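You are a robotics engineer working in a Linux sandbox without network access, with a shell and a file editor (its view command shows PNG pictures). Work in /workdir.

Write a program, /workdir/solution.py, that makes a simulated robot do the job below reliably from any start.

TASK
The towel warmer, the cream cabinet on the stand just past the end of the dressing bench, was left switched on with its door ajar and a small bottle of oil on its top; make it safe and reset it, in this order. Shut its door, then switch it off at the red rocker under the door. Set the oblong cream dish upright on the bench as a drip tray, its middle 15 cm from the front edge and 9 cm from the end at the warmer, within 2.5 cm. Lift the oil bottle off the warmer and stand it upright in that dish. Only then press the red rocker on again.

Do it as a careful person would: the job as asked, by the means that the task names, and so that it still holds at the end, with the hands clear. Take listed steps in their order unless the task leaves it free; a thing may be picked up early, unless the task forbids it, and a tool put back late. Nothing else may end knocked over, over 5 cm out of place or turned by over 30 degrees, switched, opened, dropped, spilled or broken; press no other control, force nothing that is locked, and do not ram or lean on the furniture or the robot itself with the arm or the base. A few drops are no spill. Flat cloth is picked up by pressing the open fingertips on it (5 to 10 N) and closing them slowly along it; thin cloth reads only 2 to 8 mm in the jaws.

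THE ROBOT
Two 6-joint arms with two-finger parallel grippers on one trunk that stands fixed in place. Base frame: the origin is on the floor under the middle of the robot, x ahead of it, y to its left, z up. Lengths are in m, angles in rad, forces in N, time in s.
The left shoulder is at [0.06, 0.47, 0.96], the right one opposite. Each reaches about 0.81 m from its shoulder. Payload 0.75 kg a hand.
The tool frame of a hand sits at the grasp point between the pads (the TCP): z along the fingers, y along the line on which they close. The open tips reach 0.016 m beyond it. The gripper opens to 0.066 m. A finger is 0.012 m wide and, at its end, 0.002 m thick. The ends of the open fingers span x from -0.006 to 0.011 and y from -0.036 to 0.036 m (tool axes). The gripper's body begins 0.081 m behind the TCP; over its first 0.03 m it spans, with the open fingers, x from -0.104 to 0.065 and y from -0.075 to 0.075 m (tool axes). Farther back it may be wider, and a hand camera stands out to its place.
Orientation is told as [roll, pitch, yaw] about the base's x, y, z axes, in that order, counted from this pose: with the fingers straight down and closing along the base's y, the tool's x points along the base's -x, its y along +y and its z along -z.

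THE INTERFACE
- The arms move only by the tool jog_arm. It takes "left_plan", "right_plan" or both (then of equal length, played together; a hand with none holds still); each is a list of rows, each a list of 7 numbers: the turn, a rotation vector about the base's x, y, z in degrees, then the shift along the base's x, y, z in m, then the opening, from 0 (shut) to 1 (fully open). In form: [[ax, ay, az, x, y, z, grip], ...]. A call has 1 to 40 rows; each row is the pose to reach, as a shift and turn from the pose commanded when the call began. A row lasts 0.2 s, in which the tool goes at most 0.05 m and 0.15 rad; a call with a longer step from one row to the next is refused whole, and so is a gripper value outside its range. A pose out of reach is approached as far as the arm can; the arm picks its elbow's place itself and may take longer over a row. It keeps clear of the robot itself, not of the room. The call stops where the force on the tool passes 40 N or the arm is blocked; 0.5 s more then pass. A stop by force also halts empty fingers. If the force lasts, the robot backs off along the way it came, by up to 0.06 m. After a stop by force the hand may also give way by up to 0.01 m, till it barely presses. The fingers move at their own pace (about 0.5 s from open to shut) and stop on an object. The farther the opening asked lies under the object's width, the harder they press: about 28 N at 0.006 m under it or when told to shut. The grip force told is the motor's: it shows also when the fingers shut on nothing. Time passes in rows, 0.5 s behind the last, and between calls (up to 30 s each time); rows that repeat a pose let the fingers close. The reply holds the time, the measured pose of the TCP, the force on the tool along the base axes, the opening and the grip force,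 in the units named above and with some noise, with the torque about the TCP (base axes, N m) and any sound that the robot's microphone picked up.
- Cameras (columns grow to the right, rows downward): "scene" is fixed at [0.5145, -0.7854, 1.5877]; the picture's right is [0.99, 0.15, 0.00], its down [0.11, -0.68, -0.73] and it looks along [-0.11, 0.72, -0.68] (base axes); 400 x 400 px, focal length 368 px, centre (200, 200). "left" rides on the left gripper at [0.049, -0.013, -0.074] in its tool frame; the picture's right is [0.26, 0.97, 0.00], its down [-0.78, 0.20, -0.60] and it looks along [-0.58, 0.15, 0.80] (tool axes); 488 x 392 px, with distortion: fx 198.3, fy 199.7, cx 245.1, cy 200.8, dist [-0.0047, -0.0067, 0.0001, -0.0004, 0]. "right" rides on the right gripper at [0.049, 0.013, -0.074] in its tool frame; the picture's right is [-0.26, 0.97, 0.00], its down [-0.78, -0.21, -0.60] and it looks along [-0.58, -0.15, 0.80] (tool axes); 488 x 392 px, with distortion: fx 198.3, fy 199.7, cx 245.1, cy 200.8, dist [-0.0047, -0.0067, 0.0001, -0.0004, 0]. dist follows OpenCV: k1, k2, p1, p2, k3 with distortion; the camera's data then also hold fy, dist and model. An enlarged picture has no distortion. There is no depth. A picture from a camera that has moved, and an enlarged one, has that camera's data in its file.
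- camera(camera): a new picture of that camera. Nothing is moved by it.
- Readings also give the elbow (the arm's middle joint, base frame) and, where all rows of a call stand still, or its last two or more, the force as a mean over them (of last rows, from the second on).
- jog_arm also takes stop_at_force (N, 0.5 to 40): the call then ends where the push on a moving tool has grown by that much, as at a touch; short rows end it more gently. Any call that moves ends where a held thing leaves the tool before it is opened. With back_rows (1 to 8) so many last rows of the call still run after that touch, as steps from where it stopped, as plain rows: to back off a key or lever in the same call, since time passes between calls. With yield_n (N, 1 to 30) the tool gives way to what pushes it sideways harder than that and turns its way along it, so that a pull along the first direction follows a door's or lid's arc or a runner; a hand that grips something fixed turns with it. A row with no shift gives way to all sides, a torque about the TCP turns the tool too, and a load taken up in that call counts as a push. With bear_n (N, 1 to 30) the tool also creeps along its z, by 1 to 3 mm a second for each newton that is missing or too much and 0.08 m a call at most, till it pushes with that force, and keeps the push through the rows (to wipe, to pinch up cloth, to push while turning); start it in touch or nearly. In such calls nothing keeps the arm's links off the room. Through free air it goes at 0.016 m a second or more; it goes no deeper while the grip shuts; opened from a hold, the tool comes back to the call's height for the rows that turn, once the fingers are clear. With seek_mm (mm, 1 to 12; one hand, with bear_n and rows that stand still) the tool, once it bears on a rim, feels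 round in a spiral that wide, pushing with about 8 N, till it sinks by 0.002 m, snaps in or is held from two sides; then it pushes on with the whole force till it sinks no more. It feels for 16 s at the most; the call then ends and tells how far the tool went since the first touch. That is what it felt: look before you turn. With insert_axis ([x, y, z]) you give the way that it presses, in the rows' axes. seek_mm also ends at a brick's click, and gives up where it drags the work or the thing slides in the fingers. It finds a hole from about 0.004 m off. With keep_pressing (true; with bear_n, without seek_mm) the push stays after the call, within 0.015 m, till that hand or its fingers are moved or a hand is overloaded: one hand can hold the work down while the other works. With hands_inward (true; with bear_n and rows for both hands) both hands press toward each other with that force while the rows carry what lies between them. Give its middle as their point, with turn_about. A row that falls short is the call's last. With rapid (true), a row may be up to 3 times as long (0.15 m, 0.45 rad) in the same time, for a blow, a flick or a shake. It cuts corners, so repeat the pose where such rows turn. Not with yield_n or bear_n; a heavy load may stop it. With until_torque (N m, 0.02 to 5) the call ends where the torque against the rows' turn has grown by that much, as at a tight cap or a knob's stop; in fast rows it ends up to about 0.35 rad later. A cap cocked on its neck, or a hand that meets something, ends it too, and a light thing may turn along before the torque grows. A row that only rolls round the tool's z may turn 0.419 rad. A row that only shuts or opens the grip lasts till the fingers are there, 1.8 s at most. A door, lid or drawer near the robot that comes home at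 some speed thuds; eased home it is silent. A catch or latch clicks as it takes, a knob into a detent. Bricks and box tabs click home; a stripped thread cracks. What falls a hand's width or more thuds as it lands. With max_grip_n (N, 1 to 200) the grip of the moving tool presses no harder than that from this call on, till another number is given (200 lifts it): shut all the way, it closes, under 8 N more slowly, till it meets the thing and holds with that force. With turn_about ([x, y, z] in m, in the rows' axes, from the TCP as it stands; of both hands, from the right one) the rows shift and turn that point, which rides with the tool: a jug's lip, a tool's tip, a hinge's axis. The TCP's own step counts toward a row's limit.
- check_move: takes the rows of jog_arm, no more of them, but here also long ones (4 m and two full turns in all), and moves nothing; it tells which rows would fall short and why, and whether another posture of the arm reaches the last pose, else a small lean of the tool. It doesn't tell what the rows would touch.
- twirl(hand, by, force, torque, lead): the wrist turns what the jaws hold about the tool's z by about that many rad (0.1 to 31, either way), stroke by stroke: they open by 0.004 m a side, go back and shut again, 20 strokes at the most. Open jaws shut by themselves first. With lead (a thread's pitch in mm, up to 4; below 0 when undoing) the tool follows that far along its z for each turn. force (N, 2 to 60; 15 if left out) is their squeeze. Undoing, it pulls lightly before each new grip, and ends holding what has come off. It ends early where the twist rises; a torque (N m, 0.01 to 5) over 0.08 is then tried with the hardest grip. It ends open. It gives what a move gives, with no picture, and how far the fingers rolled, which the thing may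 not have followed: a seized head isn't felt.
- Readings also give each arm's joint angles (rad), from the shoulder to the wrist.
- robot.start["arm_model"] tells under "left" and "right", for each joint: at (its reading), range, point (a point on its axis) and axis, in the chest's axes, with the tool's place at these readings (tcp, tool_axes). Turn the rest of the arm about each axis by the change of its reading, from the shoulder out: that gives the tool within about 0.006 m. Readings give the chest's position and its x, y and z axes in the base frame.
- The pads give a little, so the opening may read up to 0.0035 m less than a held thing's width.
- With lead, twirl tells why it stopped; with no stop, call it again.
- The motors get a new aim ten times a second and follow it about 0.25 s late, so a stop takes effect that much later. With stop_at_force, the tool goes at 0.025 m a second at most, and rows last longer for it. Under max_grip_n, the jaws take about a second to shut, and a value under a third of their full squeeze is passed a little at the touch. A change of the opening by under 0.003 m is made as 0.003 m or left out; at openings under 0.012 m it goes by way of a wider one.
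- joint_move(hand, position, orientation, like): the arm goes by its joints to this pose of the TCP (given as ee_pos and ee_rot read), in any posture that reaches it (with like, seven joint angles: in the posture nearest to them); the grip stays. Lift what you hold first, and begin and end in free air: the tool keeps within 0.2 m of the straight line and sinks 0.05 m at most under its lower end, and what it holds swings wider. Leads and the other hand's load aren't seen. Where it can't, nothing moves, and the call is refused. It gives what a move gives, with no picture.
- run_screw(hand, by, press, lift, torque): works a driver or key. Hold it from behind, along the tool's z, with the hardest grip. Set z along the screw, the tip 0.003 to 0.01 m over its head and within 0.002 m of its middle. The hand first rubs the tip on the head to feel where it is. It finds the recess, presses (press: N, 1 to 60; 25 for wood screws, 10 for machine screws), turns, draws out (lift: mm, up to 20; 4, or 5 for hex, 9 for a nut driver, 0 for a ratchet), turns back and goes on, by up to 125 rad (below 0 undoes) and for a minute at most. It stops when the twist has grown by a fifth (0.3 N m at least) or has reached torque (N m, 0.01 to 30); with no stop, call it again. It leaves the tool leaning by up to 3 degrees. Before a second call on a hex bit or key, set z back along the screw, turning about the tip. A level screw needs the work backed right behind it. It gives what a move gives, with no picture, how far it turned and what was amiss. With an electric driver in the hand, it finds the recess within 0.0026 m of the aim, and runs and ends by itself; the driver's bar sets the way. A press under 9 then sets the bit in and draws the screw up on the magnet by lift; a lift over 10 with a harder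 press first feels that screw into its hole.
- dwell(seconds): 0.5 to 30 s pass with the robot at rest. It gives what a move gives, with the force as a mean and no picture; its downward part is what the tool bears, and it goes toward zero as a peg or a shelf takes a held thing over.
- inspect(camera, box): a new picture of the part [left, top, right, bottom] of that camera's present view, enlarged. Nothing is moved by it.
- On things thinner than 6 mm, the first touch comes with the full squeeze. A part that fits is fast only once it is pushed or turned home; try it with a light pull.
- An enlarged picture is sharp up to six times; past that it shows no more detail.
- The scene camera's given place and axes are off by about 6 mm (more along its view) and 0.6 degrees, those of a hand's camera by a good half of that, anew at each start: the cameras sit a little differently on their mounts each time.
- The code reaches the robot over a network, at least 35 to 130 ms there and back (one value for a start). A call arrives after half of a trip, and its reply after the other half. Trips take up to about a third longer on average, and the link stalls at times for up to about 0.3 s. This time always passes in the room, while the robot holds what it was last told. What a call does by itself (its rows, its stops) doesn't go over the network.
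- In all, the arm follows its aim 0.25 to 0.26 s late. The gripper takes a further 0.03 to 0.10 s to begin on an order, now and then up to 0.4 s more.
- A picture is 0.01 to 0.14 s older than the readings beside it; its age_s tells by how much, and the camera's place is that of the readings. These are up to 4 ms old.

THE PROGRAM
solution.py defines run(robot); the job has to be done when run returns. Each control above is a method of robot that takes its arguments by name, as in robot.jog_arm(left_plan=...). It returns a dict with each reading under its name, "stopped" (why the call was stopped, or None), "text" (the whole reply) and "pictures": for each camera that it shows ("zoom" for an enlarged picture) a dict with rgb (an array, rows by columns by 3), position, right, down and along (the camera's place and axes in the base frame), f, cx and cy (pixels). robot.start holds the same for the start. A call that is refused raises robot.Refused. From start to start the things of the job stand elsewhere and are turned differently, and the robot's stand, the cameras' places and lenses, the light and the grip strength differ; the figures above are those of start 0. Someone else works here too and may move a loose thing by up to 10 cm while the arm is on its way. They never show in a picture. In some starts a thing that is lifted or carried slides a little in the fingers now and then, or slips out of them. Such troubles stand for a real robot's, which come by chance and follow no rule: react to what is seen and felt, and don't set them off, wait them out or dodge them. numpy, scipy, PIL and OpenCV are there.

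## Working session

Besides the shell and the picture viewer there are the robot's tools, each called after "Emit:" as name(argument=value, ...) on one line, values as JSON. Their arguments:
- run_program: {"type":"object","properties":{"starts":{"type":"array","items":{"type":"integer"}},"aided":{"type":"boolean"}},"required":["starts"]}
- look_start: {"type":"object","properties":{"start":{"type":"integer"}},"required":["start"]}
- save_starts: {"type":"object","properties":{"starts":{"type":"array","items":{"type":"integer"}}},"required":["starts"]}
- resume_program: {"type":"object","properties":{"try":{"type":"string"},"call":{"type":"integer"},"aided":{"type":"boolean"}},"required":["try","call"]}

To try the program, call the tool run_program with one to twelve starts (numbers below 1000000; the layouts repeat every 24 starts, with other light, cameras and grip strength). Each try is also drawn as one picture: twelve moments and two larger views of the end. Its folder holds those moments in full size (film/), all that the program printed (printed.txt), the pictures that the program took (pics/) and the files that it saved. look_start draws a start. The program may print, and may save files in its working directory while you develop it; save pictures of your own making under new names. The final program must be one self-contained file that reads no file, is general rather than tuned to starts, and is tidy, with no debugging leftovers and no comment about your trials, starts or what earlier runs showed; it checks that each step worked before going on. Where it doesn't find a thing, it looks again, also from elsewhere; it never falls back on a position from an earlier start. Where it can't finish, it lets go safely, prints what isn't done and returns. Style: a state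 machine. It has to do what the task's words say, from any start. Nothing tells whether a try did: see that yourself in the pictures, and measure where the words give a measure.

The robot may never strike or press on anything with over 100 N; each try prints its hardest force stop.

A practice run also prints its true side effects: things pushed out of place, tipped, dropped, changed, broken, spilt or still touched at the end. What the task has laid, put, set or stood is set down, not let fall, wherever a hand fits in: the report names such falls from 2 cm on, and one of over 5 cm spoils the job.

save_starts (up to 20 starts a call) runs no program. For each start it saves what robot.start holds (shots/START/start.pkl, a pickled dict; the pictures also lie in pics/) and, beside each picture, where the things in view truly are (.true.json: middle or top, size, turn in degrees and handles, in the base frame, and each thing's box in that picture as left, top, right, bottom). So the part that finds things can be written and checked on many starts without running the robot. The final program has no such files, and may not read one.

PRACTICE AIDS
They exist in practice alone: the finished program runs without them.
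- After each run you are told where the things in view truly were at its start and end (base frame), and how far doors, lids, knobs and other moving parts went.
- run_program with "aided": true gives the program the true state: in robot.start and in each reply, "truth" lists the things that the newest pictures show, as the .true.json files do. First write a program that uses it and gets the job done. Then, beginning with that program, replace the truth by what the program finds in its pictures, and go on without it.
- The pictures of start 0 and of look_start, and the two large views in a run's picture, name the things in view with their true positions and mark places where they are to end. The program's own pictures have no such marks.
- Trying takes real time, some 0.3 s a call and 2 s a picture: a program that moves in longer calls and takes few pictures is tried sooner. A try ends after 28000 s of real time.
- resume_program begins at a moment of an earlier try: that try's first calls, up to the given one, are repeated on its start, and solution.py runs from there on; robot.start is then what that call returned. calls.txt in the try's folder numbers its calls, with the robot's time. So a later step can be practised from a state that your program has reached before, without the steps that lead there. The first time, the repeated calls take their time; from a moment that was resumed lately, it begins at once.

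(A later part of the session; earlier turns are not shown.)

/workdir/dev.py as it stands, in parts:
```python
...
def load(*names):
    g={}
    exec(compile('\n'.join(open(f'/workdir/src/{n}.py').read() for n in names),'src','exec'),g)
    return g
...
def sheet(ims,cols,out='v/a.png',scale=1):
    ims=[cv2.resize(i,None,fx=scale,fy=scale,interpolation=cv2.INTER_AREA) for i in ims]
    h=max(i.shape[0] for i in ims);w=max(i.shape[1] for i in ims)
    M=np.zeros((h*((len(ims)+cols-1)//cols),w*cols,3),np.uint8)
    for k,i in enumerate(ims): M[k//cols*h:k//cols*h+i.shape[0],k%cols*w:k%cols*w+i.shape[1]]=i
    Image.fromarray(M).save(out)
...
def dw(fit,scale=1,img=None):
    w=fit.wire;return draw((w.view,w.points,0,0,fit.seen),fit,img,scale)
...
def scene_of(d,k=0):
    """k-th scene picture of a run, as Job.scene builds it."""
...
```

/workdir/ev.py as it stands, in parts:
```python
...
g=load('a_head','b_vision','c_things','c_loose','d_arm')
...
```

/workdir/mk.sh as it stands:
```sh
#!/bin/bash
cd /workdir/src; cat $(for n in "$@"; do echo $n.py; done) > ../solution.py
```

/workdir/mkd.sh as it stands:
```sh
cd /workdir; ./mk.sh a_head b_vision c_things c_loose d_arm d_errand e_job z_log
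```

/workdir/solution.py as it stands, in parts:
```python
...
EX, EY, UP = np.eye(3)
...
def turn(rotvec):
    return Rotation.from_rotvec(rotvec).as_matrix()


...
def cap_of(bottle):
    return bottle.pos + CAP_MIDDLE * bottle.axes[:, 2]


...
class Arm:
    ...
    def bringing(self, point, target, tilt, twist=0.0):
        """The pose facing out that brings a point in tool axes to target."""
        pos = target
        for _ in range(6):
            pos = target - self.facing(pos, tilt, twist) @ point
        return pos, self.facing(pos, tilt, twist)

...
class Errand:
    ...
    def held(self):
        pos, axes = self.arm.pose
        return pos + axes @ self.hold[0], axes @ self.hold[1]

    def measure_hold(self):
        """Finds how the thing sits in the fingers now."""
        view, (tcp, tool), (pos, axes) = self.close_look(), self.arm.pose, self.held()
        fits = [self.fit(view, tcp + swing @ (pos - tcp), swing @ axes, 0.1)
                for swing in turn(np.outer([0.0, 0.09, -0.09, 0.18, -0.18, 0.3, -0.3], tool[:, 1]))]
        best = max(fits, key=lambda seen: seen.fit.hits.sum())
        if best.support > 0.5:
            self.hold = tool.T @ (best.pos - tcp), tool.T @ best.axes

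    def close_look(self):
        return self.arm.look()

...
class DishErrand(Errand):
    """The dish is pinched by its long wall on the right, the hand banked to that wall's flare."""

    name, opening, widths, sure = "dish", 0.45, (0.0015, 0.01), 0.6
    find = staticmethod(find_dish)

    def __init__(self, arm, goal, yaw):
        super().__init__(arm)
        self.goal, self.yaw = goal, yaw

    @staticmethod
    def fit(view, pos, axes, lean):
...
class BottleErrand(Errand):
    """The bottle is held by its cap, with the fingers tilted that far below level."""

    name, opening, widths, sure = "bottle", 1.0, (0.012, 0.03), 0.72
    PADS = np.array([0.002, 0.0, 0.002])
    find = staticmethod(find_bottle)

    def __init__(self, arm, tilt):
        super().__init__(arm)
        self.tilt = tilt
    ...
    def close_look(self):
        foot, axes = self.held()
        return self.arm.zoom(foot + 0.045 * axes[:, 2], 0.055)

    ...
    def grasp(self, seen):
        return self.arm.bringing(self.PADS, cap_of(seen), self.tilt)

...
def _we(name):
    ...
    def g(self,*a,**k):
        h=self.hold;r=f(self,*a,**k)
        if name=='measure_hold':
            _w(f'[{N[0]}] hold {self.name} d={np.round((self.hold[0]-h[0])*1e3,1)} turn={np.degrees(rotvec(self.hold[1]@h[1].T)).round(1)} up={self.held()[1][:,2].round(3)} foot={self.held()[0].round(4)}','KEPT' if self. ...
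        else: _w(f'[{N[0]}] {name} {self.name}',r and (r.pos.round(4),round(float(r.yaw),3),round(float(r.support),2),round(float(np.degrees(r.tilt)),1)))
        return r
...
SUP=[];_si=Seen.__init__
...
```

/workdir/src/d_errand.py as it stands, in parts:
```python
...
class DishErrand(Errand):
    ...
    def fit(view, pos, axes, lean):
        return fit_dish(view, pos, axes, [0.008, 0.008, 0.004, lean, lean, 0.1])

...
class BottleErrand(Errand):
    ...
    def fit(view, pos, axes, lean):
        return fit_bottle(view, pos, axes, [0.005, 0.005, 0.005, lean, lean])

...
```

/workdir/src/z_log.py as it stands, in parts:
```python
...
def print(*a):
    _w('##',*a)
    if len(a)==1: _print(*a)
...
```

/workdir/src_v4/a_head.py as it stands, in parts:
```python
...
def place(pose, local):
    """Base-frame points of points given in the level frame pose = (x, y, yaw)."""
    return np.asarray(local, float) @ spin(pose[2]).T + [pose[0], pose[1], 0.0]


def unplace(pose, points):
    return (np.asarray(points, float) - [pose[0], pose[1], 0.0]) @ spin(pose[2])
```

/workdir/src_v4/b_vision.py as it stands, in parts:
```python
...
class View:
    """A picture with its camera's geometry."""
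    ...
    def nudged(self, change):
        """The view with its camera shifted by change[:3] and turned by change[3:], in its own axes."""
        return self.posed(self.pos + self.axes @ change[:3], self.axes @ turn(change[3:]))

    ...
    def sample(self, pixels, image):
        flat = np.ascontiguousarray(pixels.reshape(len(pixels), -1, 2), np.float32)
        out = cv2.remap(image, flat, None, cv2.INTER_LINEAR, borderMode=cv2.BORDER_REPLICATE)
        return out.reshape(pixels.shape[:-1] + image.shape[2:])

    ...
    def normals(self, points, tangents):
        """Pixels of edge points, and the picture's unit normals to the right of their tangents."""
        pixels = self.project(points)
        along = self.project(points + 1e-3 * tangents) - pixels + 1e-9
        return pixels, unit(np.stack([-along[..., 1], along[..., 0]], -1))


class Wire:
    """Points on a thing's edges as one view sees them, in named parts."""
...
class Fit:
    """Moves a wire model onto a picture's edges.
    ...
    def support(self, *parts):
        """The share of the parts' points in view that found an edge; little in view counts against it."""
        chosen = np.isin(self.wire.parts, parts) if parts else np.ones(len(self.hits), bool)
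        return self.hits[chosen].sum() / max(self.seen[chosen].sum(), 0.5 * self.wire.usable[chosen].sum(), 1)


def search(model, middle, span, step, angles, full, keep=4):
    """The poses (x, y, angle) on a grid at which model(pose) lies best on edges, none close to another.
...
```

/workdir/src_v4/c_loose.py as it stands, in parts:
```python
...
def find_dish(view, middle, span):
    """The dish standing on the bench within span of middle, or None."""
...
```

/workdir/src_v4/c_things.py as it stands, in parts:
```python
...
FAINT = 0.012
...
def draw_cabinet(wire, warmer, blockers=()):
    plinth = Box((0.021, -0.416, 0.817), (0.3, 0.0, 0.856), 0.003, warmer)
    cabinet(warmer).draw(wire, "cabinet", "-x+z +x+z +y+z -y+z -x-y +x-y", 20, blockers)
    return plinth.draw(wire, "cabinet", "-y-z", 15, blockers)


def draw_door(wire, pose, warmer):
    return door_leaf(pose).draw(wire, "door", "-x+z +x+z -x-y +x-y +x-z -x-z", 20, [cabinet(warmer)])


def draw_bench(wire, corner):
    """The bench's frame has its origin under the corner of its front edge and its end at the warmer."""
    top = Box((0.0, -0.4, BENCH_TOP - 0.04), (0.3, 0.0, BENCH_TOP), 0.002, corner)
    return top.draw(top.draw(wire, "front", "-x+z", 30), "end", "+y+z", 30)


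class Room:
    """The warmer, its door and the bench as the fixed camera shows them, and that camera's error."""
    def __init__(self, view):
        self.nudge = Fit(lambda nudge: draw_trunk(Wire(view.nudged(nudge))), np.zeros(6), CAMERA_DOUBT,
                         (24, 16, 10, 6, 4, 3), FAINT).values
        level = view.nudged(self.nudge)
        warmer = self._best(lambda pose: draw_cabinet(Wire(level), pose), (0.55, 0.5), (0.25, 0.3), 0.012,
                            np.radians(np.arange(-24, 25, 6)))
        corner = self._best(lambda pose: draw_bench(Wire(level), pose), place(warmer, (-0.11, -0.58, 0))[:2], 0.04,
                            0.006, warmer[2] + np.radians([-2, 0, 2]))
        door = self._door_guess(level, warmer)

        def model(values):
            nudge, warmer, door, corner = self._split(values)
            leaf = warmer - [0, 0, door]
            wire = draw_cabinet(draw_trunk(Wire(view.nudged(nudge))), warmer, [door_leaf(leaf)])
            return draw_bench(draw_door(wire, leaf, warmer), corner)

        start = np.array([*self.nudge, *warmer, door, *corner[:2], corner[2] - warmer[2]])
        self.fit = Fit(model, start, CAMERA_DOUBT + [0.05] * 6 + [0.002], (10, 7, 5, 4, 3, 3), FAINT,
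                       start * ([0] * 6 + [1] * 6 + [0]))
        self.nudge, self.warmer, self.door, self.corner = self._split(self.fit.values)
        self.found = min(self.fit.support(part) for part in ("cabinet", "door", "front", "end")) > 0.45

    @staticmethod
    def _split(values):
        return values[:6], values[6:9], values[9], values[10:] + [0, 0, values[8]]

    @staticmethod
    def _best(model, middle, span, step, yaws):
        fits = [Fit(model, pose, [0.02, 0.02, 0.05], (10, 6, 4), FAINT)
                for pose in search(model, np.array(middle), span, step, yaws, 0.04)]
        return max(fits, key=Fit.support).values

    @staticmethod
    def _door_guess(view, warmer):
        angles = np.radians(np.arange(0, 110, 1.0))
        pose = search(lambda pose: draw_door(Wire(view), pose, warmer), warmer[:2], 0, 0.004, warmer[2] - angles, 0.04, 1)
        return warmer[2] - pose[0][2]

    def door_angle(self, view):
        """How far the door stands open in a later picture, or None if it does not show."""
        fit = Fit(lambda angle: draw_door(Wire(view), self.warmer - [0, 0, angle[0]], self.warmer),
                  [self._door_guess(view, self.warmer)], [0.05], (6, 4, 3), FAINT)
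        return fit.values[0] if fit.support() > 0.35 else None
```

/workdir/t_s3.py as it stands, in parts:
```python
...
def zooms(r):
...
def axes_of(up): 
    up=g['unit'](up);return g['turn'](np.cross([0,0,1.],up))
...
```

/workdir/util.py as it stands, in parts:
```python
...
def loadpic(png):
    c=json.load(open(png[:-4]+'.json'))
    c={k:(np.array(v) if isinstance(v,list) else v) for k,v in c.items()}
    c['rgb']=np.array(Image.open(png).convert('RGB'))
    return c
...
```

View /workdir/v/a.png

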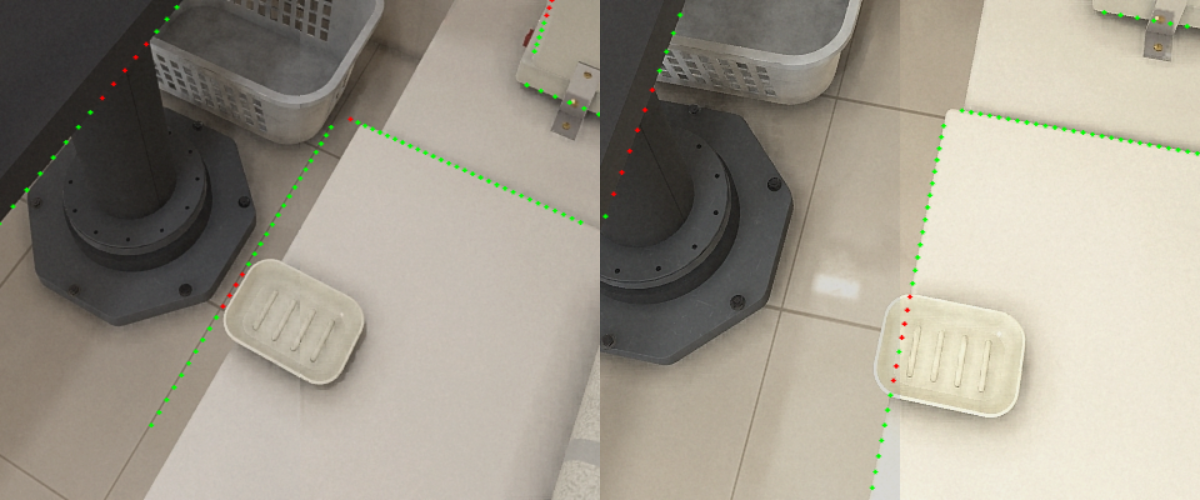

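```bash
cd /workdir && cat ev3.py | head -40; cat > t_b.py <<'E'
from t_v import *
import sys
from multiprocessing import Pool
def one(d):
    try: v=View(scene_of(d))
    except Exception: return None
    r=Room(v);level=v.nudged(r.nudge);w=r.warmer;out=[]
    true=place(w,(-.113,-.58,0))[:2]
    for full in (0.04,0.1,0.25):
        P=search(lambda pose: draw_bench(Wire(level), pose), place(w, (-0.11, -0.58, 0))[:2], 0.04,0.006, w[2] + np.radians([-2, 0, 2]),full,1)
        out.append(((P[0][:2]-true)*1e3).round().astype(int).tolist())
    wire=r.fit.wire;px,n=wire.view.normals(wire.points,wire.tangents);st=[]
    for part in('front','end'):
        k=wire.parts==part
        for gap in (2,6): st.append(np.median(v.sample(px[k]+gap*n[k],v.tones)-v.sample(px[k]-gap*n[k],v.tones),0).round(2).tolist())
    return d[5:],((r.corner[:2]-true)*1e3).round().tolist(),out,[round(s[0],2) for s in st]
if __name__=='__main__':
    ds={d.split('start')[1]:d for d in sorted(glob.glob('runs/01[789]_*')+glob.glob('runs/02*_*'))}
    for o in Pool(2).map(one,list(ds.values())): print(*o)
E
time python3 t_b.py
```

```text
import t_s3,os
from ev import *
from t_s3 import zooms,axes_of
from mkset import pack
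def load_holds(r):
    f=f'hset/{r}.pkl'
    if not os.path.exists(f):
        pickle.dump([(n,side,pack(v),*rest) for n,side,v,*rest in zooms(r) if side=='right'],open(f,'wb'))
    return pickle.load(open(f,'rb'))
def job3(a):
    r,opts=a;out=[]
    for o in opts: exec(o,g)
    for n,side,d,(p,A),up,foot,trb,lid,dish in load_holds(r):
        v=unpack(d);tu=g['unit'](lid-trb[0]);R=axes_of(up)
        if trb[1]<=1: tu=np.array([0,0,1.])
        sw=lambda u:np.degrees(np.cross([0,0,1.],u)@A[:,1])
        S0=g['turn'](np.radians(sw(tu)-sw(up))*A[:,1]);fits=[]
        for a in (0,.09,-.09,.18,-.18,.3,-.3):
            S=g['turn'](a*A[:,1])@S0
            fits.append(g['fit_bottle'](v,p+S@(foot-p),S@R,[.005]*3+[.1]*2))
        b=max(fits,key=lambda b:b.fit.hits.sum());c=max(fits,key=lambda b:b.fit.hits.sum())
        out.append((r,n,sw(b.axes[:,2])-sw(tu),sw(c.axes[:,2])-sw(tu),b.support,c.support,dw(b.fit)))
    return out
if __name__=='__main__':
    os.makedirs('hset',exist_ok=True);cv2.setNumThreads(1)
    rs=[os.path.basename(d) for p in('017','018','019') for d in sorted(glob.glob(f'runs/{p}_*'))]
    R=sum(Pool(2).map(job3,[(r,sys.argv[1:]) for r in rs],1),[]);E=np.array([r[2:6] for r in R])
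    print(len(R),'mean',E.mean(0),'sd',E.std(0),'n>3',(abs(E[:,:2])>3).sum(0),'min sup',E[:,2:].min(0))
    bad=sorted(R,key=lambda r:-abs(r[2]))[:8];print([(r[0],r[1],round(r[2],1),round(r[3],1)) for r in bad]);sheet([r[6] for r in bad],4,scale=.8)
017_start0 [1.0, 0.0] [[6, -3], [0, -3], [0, -3]] [-0.26, -0.3, -0.05, -0.05]
017_start13 [11.0, 8.0] [[12, 21], [12, 3], [12, 3]] [-0.21, -0.25, -0.27, -0.11]
017_start19 [2.0, 2.0] [[0, -3], [0, -3], [0, -3]] [-0.18, -0.25, -0.23, -0.1]
017_start4 [1.0, -1.0] [[0, -3], [0, -3], [0, -3]] [-0.51, -0.51, -0.05, -0.05]
017_start8 [1.0, -1.0] [[0, -3], [0, -3], [0, -3]] [-0.28, -0.3, -0.05, -0.04]
017_start9 [0.0, 0.0] [[0, -3], [0, -3], [0, -3]] [-0.53, -0.39, -0.05, -0.05]
018_start1 [-0.0, -0.0] [[0, -3], [0, -3], [0, -3]] [-0.66, -0.64, -0.04, -0.04]
018_start11 [1.0, 0.0] [[6, -3], [0, -3], [0, -3]] [-0.71, -0.64, -0.07, -0.06]
018_start14 [-0.0, 0.0] [[6, -3], [0, -3], [0, -3]] [-0.78, -0.65, -0.06, -0.07]
018_start15 [-0.0, -1.0] [[6, -3], [0, -3], [0, -3]] [-0.75, -0.72, -0.06, -0.06]
018_start16 [1.0, -0.0] [[0, -3], [0, -3], [0, -3]] [-0.5, -0.39, -0.04, -0.05]
018_start17 [0.0, -1.0] [[6, -3], [0, -3], [0, -3]] [-0.55, -0.49, -0.05, -0.06]
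018_start21 [1.0, -0.0] [[0, -3], [0, -3], [0, -3]] [-0.52, -0.59, -0.08, -0.07]
018_start22 [1.0, -1.0] [[6, -3], [0, -3], [0, -3]] [-0.82, -0.76, -0.05, -0.04]
018_start23 [0.0, -0.0] [[6, -3], [0, -3], [0, -3]] [-1.02, -0.91, -0.05, -0.05]
018_start24 [-0.0, -3.0] [[6, -3], [0, -3], [0, -3]] [-0.78, -0.77, -0.04, -0.04]
018_start3 [1.0, -2.0] [[0, -3], [0, -3], [0, -3]] [-0.57, -0.81, -0.07, -0.06]
018_start5 [0.0, 1.0] [[0, -3], [0, -3], [0, -3]] [-0.29, -0.32, -0.11, -0.08]
019_start25 [0.0, -2.0] [[6, -3], [-6, -9], [0, -3]] [-0.89, -0.81, -0.04, -0.03]
019_start26 [-0.0, -1.0] [[6, -3], [0, -3], [0, -3]] [-0.77, -0.79, -0.04, -0.03]
019_start28 [1.0, -1.0] [[0, -3], [0, -3], [0, -3]] [-0.72, -0.73, -0.07, -0.07]
019_start29 [1.0, -2.0] [[6, -3], [6, -3], [0, -3]] [-0.76, -0.82, -0.07, -0.06]
019_start31 [-0.0, -1.0] [[-6, -3], [6, -3], [0, -3]] [-0.73, -0.79, -0.05, -0.06]
020_start32 [1.0, -0.0] [[0, -3], [0, -3], [0, -3]] [-0.16, -0.23, -0.12, -0.07]
020_start33 [1.0, 0.0] [[0, -3], [0, -3], [0, -3]] [-0.11, -0.11, -0.26, -0.13]
020_start34 [-1.0, 7.0] [[-6, 3], [-6, 3], [-12, 3]] [-0.81, -0.82, -0.08, -0.06]
019_start36 [0.0, -0.0] [[0, -3], [0, -3], [0, -3]] [-0.19, -0.19, -0.11, -0.09]
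019_start38 [0.0, -0.0] [[0, -3], [0, -3], [0, -3]] [-0.54, -0.56, -0.03, -0.03]
019_start39 [1.0, 1.0] [[0, -3], [0, 3], [0, 3]] [-0.35, -0.37, -0.05, -0.05]
019_start40 [0.0, -1.0] [[0, -3], [0, -3], [0, -3]] [-0.55, -0.58, -0.05, -0.05]
021_start41 [2.0, -2.0] [[0, -3], [0, -3], [0, -3]] [-0.57, -0.55, -0.06, -0.06]
020_start42 [1.0, 0.0] [[0, -3], [-6, -3], [0, 3]] [-0.38, -0.47, -0.04, -0.05]
020_start43 [0.0, -1.0] [[6, -3], [0, -3], [0, -3]] [-0.82, -0.78, -0.06, -0.05]
021_start44 [2.0, -1.0] [[6, -3], [0, -3], [0, -3]] [-0.98, -0.99, -0.05, -0.05]
021_start45 [-0.0, -0.0] [[0, -3], [0, -3], [0, -3]] [-0.36, -0.42, -0.12, -0.08]
020_start46 [-0.0, -0.0] [[0, -3], [0, -3], [0, -3]] [-0.71, -0.66, -0.06, -0.05]
020_start47 [1.0, -1.0] [[6, -3], [0, -3], [0, -3]] [-0.79, -0.79, -0.05, -0.05]
021_start48 [1.0, -1.0] [[0, -3], [0, -3], [0, -3]] [-1.02, -0.97, -0.04, -0.04]
020_start49 [1.0, 1.0] [[0, -3], [0, -3], [0, -3]] [-0.5, -0.52, -0.06, -0.05]
021_start50 [1.0, -1.0] [[0, -3], [0, -3], [0, -3]] [-0.62, -0.75, -0.04, -0.04]
021_start51 [1.0, -2.0] [[0, -3], [-6, -9], [-6, -3]] [-1.02, -0.99, -0.05, -0.05]
021_start52 [-0.0, -1.0] [[0, -3], [0, -3], [0, -3]] [-0.82, -0.83, -0.05, -0.05]
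021_start53 [1.0, -1.0] [[0, -3], [6, -3], [0, -3]] [-0.57, -0.61, -0.05, -0.04]
021_start54 [0.0, -1.0] [[0, -3], [0, -3], [0, -3]] [-0.49, -0.49, -0.04, -0.05]
021_start55 [1.0, -2.0] [[0, -3], [6, -3], [0, -3]] [-0.9, -0.92, -0.07, -0.07]
021_start56 [1.0, -2.0] [[0, -3], [0, -3], [0, -3]] [-0.73, -0.72, -0.07, -0.06]
021_start57 [-28.0, -1.0] [[-24, -3], [0, -3], [0, -3]] [-0.1, -0.1, -0.11, -0.07]
real	0m52.410s
user	1m41.380s
sys	0m0.499s
```

```bash
cd /workdir && python3 - <<'E'
def sub(f,a,b):
    p=f'src/{f}.py';s=open(p).read();assert s.count(a)==1,(f,a,s.count(a));open(p,'w').write(s.replace(a,b))
s=open('src/c_things.py').read()
a=s.index('        warmer = self._best(');b=s.index('        door = self._door_guess(level, warmer)')
s=s[:a]+'''        warmer = self._warmer_guess(level)
        corner = self._corner_guess(level, warmer)
'''+s[b:]
a=s.index('    @staticmethod\n    def _best(');b=s.index('    def door_angle')
s=s[:a]+'''    @staticmethod
    def _warmer_guess(view):
        def model(pose):
            return draw_cabinet(Wire(view), pose)

        poses = search(model, np.array([0.55, 0.5]), (0.25, 0.3), 0.012, np.radians(np.arange(-24, 25, 6)), 0.04)
        return max((Fit(model, pose, [0.02, 0.02, 0.05], (10, 6, 4), FAINT) for pose in poses), key=Fit.support).values

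    @staticmethod
    def _corner_guess(view, warmer):
        """Strong edges count for more here, since the joints of the floor run along the bench."""
        def model(pose):
            return draw_bench(Wire(view), pose)

        middle, yaws = place(warmer, (-0.11, -0.58, 0.0))[:2], warmer[2] + np.radians([-2, 0, 2])
        pose, = search(model, middle, 0.04, 0.006, yaws, 0.25, 1)
        return Fit(model, pose, [0.01, 0.01, 0.03], (6, 4, 3), FAINT).values

    @staticmethod
    def _door_guess(view, warmer):
        yaws = warmer[2] - np.radians(np.arange(0, 110, 1.0))
        pose, = search(lambda pose: draw_door(Wire(view), pose, warmer), warmer[:2], 0, 0.004, yaws, 0.04, 1)
        return warmer[2] - pose[2]

'''+s[b:]
open('src/c_things.py','w').write(s)
E
cat > t_b.py <<'E'
from t_v import *
import sys,re
from multiprocessing import Pool
def arr(s): return np.array([float(x) for x in re.findall(r'-?\d+\.?\d*(?:e-?\d+)?',s)])
def one(d):
    cv2.setNumThreads(1)
    v=View(scene_of(d));txt=open(d+'/log.txt').read()
    sw=arr(re.findall(r'truth switch (\[[^\]]*\])',txt)[0]);td=arr(re.findall(r'truth p dish (\[[^\]]*\])',txt)[0])
    tw=sw[:2]+[-.015,.358];tc=tw+[-.113,-.58]
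    r=Room(v);level=v.nudged(r.nudge)
    dish=find_dish(level,td,0.03)
    e=lambda x:(np.array(x)*1e3).round().astype(int).tolist()
    rel=unplace(r.corner,dish.pos)[:2]-(td[:2]-tc) if dish else [0,0]
    return max(abs(np.r_[r.warmer[:2]-tw,r.corner[:2]-tc,rel])),d[5:],'warmer',e(r.warmer[:2]-tw),round(np.degrees(r.warmer[2]),1),'corner',e(r.corner[:2]-tc),'dish rel',e(rel),[round(float(r.fit.support(k)),2) for k in('trunk','cabinet','door','front','end')],dw(r.fit)
if __name__=='__main__':
    ds={d.split('start')[1]:d for d in sorted(glob.glob('runs/01[789]_*')+glob.glob('runs/02[0-1]_*'))}
    R=sorted(Pool(2).map(one,list(ds.values())),key=lambda o:-o[0])
    for o in R[:8]: print(*o[1:-1])
    print(np.min([o[-2] for o in R],0));sheet([o[-1] for o in R[:2]],2)
E
time python3 t_b.py
```

```text
020_start49 warmer [0, -9] -0.1 corner [0, -8] dish rel [-2, 5] [0.66, 0.7, 0.61, 1.0, 1.0]
018_start14 warmer [1, -9] 0.0 corner [0, -8] dish rel [-1, 1] [0.68, 0.9, 0.99, 1.0, 1.0]
020_start34 warmer [2, -8] -0.1 corner [0, 0] dish rel [-2, 1] [0.69, 0.75, 0.58, 0.78, 1.0]
017_start13 warmer [-5, -5] -0.6 corner [0, 4] dish rel [0, 0] [0.62, 0.79, 0.8, 0.97, 1.0]
020_start42 warmer [-2, -2] 0.1 corner [0, -2] dish rel [-1, 5] [0.66, 0.81, 0.88, 1.0, 1.0]
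017_start8 warmer [-2, -3] -0.0 corner [-1, -3] dish rel [-1, 5] [0.8, 0.83, 1.0, 1.0, 1.0]
020_start47 warmer [1, 1] -0.1 corner [0, 0] dish rel [-2, 5] [0.77, 0.78, 0.87, 1.0, 1.0]
021_start52 warmer [-1, 0] -0.0 corner [-1, 0] dish rel [-2, 4] [0.8, 0.78, 0.9, 1.0, 1.0]
[0.62 0.59 0.58 0.73 0.8 ]
real	1m3.882s
user	2m2.054s
sys	0m0.850s
```

View /workdir/v/a.png

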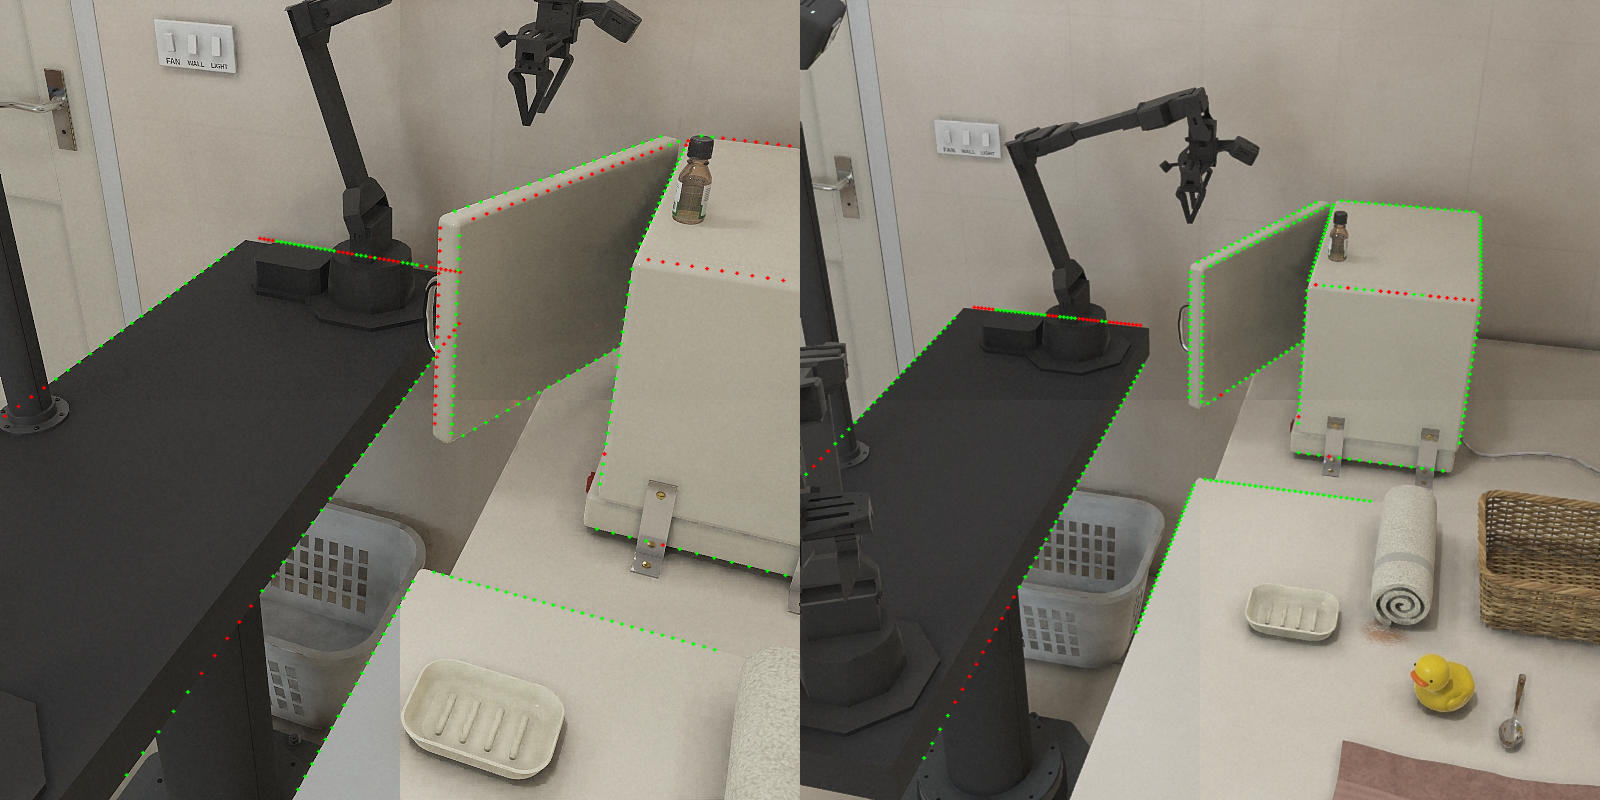

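```bash
cd /workdir && cat t_s3.py | head -30; cat mkset.py | grep -A6 "def pack"; grep -A8 "def unpack" ev.py
```

```text
from t_r1 import *
import re,sys
def zooms(r):
    Z=pickle.load(open(f'runs/{r}/zlog.pkl','rb'));txt=open(f'runs/{r}/log.txt').read()
    fs=[f for f in sorted(glob.glob(f'runs/{r}/pics/*_zoom.png')) if loadpic(f)['position'][2]<1.5]
    assert len(fs)==len(Z),(len(fs),len(Z))
    H={};tr=None;lid=None;dish=None
    for l in txt.split('\n'):
        m=re.match(r'\s+truth bottle \[(.*)\] (\d+)',l)
        if m: tr=(np.array(eval(m[1])),int(m[2]))
        m=re.match(r'\s+truth lid \[(.*)\] (\d+)',l)
        if m: lid=np.array(eval(m[1]))
        m=re.match(r'\s+truth p dish \[(.*)\] (\d+)',l)
        if m: dish=np.array(eval(m[1]))
        m=re.match(r'\[(\d+)\] hold bottle .* up=\[(.*?)\] foot=\[(.*?)\]',l)
        if m: H[int(m[1])]=(np.array([float(x) for x in m[2].split()]),np.array([float(x) for x in m[3].split()]),tr,lid,dish)
    out=[]
    for f,(n,side,pos,axes,w,(p,A),off) in zip(fs,Z):
        if n in H:
            v=g['View'](loadpic(f)).posed(pos,axes);t=v.posed((v.pos-p)@A,A.T@v.axes);g['hide_fingers'](t,w);v.masked=t.masked
            out.append((n,side,v,(p,A),*H[n]))
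    return out
def axes_of(up): 
    up=g['unit'](up);return g['turn'](np.cross([0,0,1.],up))
if __name__=='__main__':
    ims=[]
    for r in sys.argv[1:]:
        for n,side,v,(p,A),up,foot,tr,lid,dish in zooms(r):
            if side=='left' or n<int(170): continue
            b=g['fit_bottle'](v,foot,axes_of(up),[.005]*3+[.1]*2,(0.001,))
def pack(v): return dict(rgb=v.rgb,pos=v.pos,axes=v.axes,focal=v.focal,centre=v.centre,radial=v.radial,masked=v.masked)
def job(r):
    out=f'set/{r}.pkl'
    if os.path.exists(out): return
    room,S=scenes(r);T={};recs=[];cur=None;hand={}
    def close():
        if cur in('survey','shut_door','take_stock','look_over'): recs.append((cur,dict(T)))
def unpack(d):
    v=g['View'](dict(rgb=d['rgb'],position=d['pos'],right=d['axes'][:,0],down=d['axes'][:,1],along=d['axes'][:,2],f=d['focal'][0],fy=d['focal'][1],cx=d['centre'][0]+.5,cy=d['centre'][1]+.5,dist=d['radial']))
    v.masked=d['masked'];return v
def tr(T):
    c,tilt=T['bottle'];ax=np.array([0,0,1.])
    if tilt>3 and 'lid' in T: ax=g['unit'](T['lid'][0]-c)
    return c-.04*ax,ax,tilt
def job(a):
    f,opts=a
```

```bash
cd /workdir && cat > ev4.py <<'E'
import t_s3,os,itertools
from ev import *
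from t_s3 import zooms,axes_of
def job4(r):
    cv2.setNumThreads(1);out=[];rng=np.random.default_rng(1)
    for n,side,v,(p,A),up,foot,trb,lid,dish in zooms(r)[::2]:
        R=axes_of(up);res=[]
        for slid in (0,rng.uniform(.008,.025)):
            f0=foot+[0,0,slid];F={}
            for a,dr in itertools.product((0,.09,-.09,.18,-.18,.3,-.3),(0,.01,.02)):
                S=g['turn'](a*A[:,1]);F[a,dr]=g['fit_bottle'](v,p+S@(f0-p)-[0,0,dr],S@R,[.005]*3+[.1]*2)
            for keys in ([k for k in F if k[1]==0],list(F)):
                b=max((F[k] for k in keys),key=lambda b:b.fit.hits.sum());res.append((np.linalg.norm(b.pos-foot)*1e3,(b.pos-foot)[2]*1e3,b.support))
        out.append((r,n,side,res))
    return out
if __name__=='__main__':
    rs=[os.path.basename(d) for p in('019','020') for d in sorted(glob.glob(f'runs/{p}_*'))]
    R=sum(Pool(2).map(job4,rs,1),[])
    for side in('left','right'):
        E=np.array([r[3] for r in R if r[2]==side]);print(side,len(E))
        for k,name in enumerate(('still/old','still/new','slid/old','slid/new')): print('  ',name,'n>3mm',(E[:,k,0]>3).sum(),'n>6mm',(E[:,k,0]>6).sum(),'max',E[:,k,0].max().round(1),'|dz|>4',(abs(E[:,k,1])>4).sum(),'min sup',E[:,k,2].min().round(2))
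E
time python3 ev4.py
```

```text
multiprocessing.pool.RemoteTraceback: 
"""
Traceback (most recent call last):
  File "/workdir/ev4.py", line 6, in job4
    for n,side,v,(p,A),up,foot,trb,lid,dish in zooms(r)[::2]:
                                               ~~~~~^^^
  File "/workdir/t_s3.py", line 6, in zooms
    assert len(fs)==len(Z),(len(fs),len(Z))
           ^^^^^^^^^^^^^^^
AssertionError: (46, 18)
"""

The above exception was the direct cause of the following exception:

Traceback (most recent call last):
  File "/workdir/ev4.py", line 18, in <module>
    R=sum(Pool(2).map(job4,rs,1),[])
          ~~~~~~~~~~~^^^^^^^^^^^
AssertionError: (46, 18)

real	1m45.701s
user	3m17.414s
sys	0m1.101s
```

```bash
cd /workdir && python3 - <<'E'
s=open('t_s3.py').read()
s=s.replace("""    fs=[f for f in sorted(glob.glob(f'runs/{r}/pics/*_zoom.png')) if loadpic(f)['position'][2]<1.5]""",
"""    import json;sc=np.array(json.load(open(f'runs/{r}/pics/000_scene.json'))['position'])
    fs=[f for f in sorted(glob.glob(f'runs/{r}/pics/*_zoom.png')) if np.linalg.norm(np.array(json.load(open(f[:-3]+'json'))['position'])-sc)>.05]""")
open('t_s3.py','w').write(s)
E
head -c 400 runs/020_start41/pics/000_scene.json; echo; grep -n "_corner_guess" src/c_things.py; time timeout 550 python3 ev4.py
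```

```text
{"position": [0.8674, -0.836, 1.9336], "right": [0.8663, 0.4996, 0.0], "down": [0.34, -0.5895, -0.7327], "along": [-0.3661, 0.6347, -0.6805], "f": 502.6, "cx": 200.0, "cy": 200.0, "age_s": 0.026}
46:        corner = self._corner_guess(level, warmer)
74:    def _corner_guess(view, warmer):
left 72
   still/old n>3mm 1 n>6mm 0 max 5.3 |dz|>4 0 min sup 0.72
   still/new n>3mm 1 n>6mm 0 max 5.7 |dz|>4 0 min sup 0.75
   slid/old n>3mm 50 n>6mm 48 max 32.2 |dz|>4 48 min sup 0.12
   slid/new n>3mm 2 n>6mm 0 max 5.2 |dz|>4 0 min sup 0.74
right 57
   still/old n>3mm 0 n>6mm 0 max 0.3 |dz|>4 0 min sup 0.69
   still/new n>3mm 0 n>6mm 0 max 0.3 |dz|>4 0 min sup 0.69
   slid/old n>3mm 30 n>6mm 28 max 30.1 |dz|>4 29 min sup 0.16
   slid/new n>3mm 0 n>6mm 0 max 0.7 |dz|>4 0 min sup 0.68
real	1m38.554s
user	3m13.650s
sys	0m0.456s
```

```bash
cd /workdir && python3 - <<'E'
def sub(f,a,b):
    p=f'src/{f}.py';s=open(p).read();assert s.count(a)==1,(f,a,s.count(a));open(p,'w').write(s.replace(a,b))
sub('d_errand','''        """Finds how the thing sits in the fingers now."""
        view, (tcp, tool), (pos, axes) = self.close_look(), self.arm.pose, self.held()
        fits = [self.fit(view, tcp + swing @ (pos - tcp), swing @ axes, 0.1)
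                for swing in turn(np.outer([0.0, 0.09, -0.09, 0.18, -0.18, 0.3, -0.3], tool[:, 1]))]
        best = max(fits, key=lambda seen: seen.fit.hits.sum())
        if best.support > 0.5:
''','''        """Finds how the thing sits in the fingers now; it may have swung in them or slid down."""
        view, (tcp, tool), (pos, axes) = self.close_look(), self.arm.pose, self.held()
        swings = turn(np.outer([0.0, 0.09, -0.09, 0.18, -0.18, 0.3, -0.3], tool[:, 1]))
        fits = [self.fit(view, tcp + swing @ (pos - tcp) - slide * UP, swing @ axes, 0.1)
                for slide, swing in itertools.product((0.0, 0.01, 0.02), swings)]
        best = max(fits, key=lambda seen: seen.fit.hits.sum())
        if best.support > 0.45:
''')
sub('d_errand','''"dish", 0.45, (0.0015, 0.01), 0.6''','''"dish", 0.45, (0.0015, 0.01), 0.42''')
sub('d_errand','''    """The bottle is held by its cap, with the fingers tilted that far below level."""''',
'''    """The bottle is held low on its cap, which leaves it room to slide; the fingers tilt that far below level."""''')
sub('d_errand','''self.arm.bringing(self.PADS, cap_of(seen), self.tilt)''','''self.arm.bringing(self.PADS, cap_of(seen) - 0.009 * seen.axes[:, 2], self.tilt)''')
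sub('z_log',"""SUP[-1])""","""max(SUP[-21:]))""")
E
./mkd.sh && python3 -c "import ast;ast.parse(open('/workdir/solution.py').read())"
```

```text
(no output)
```

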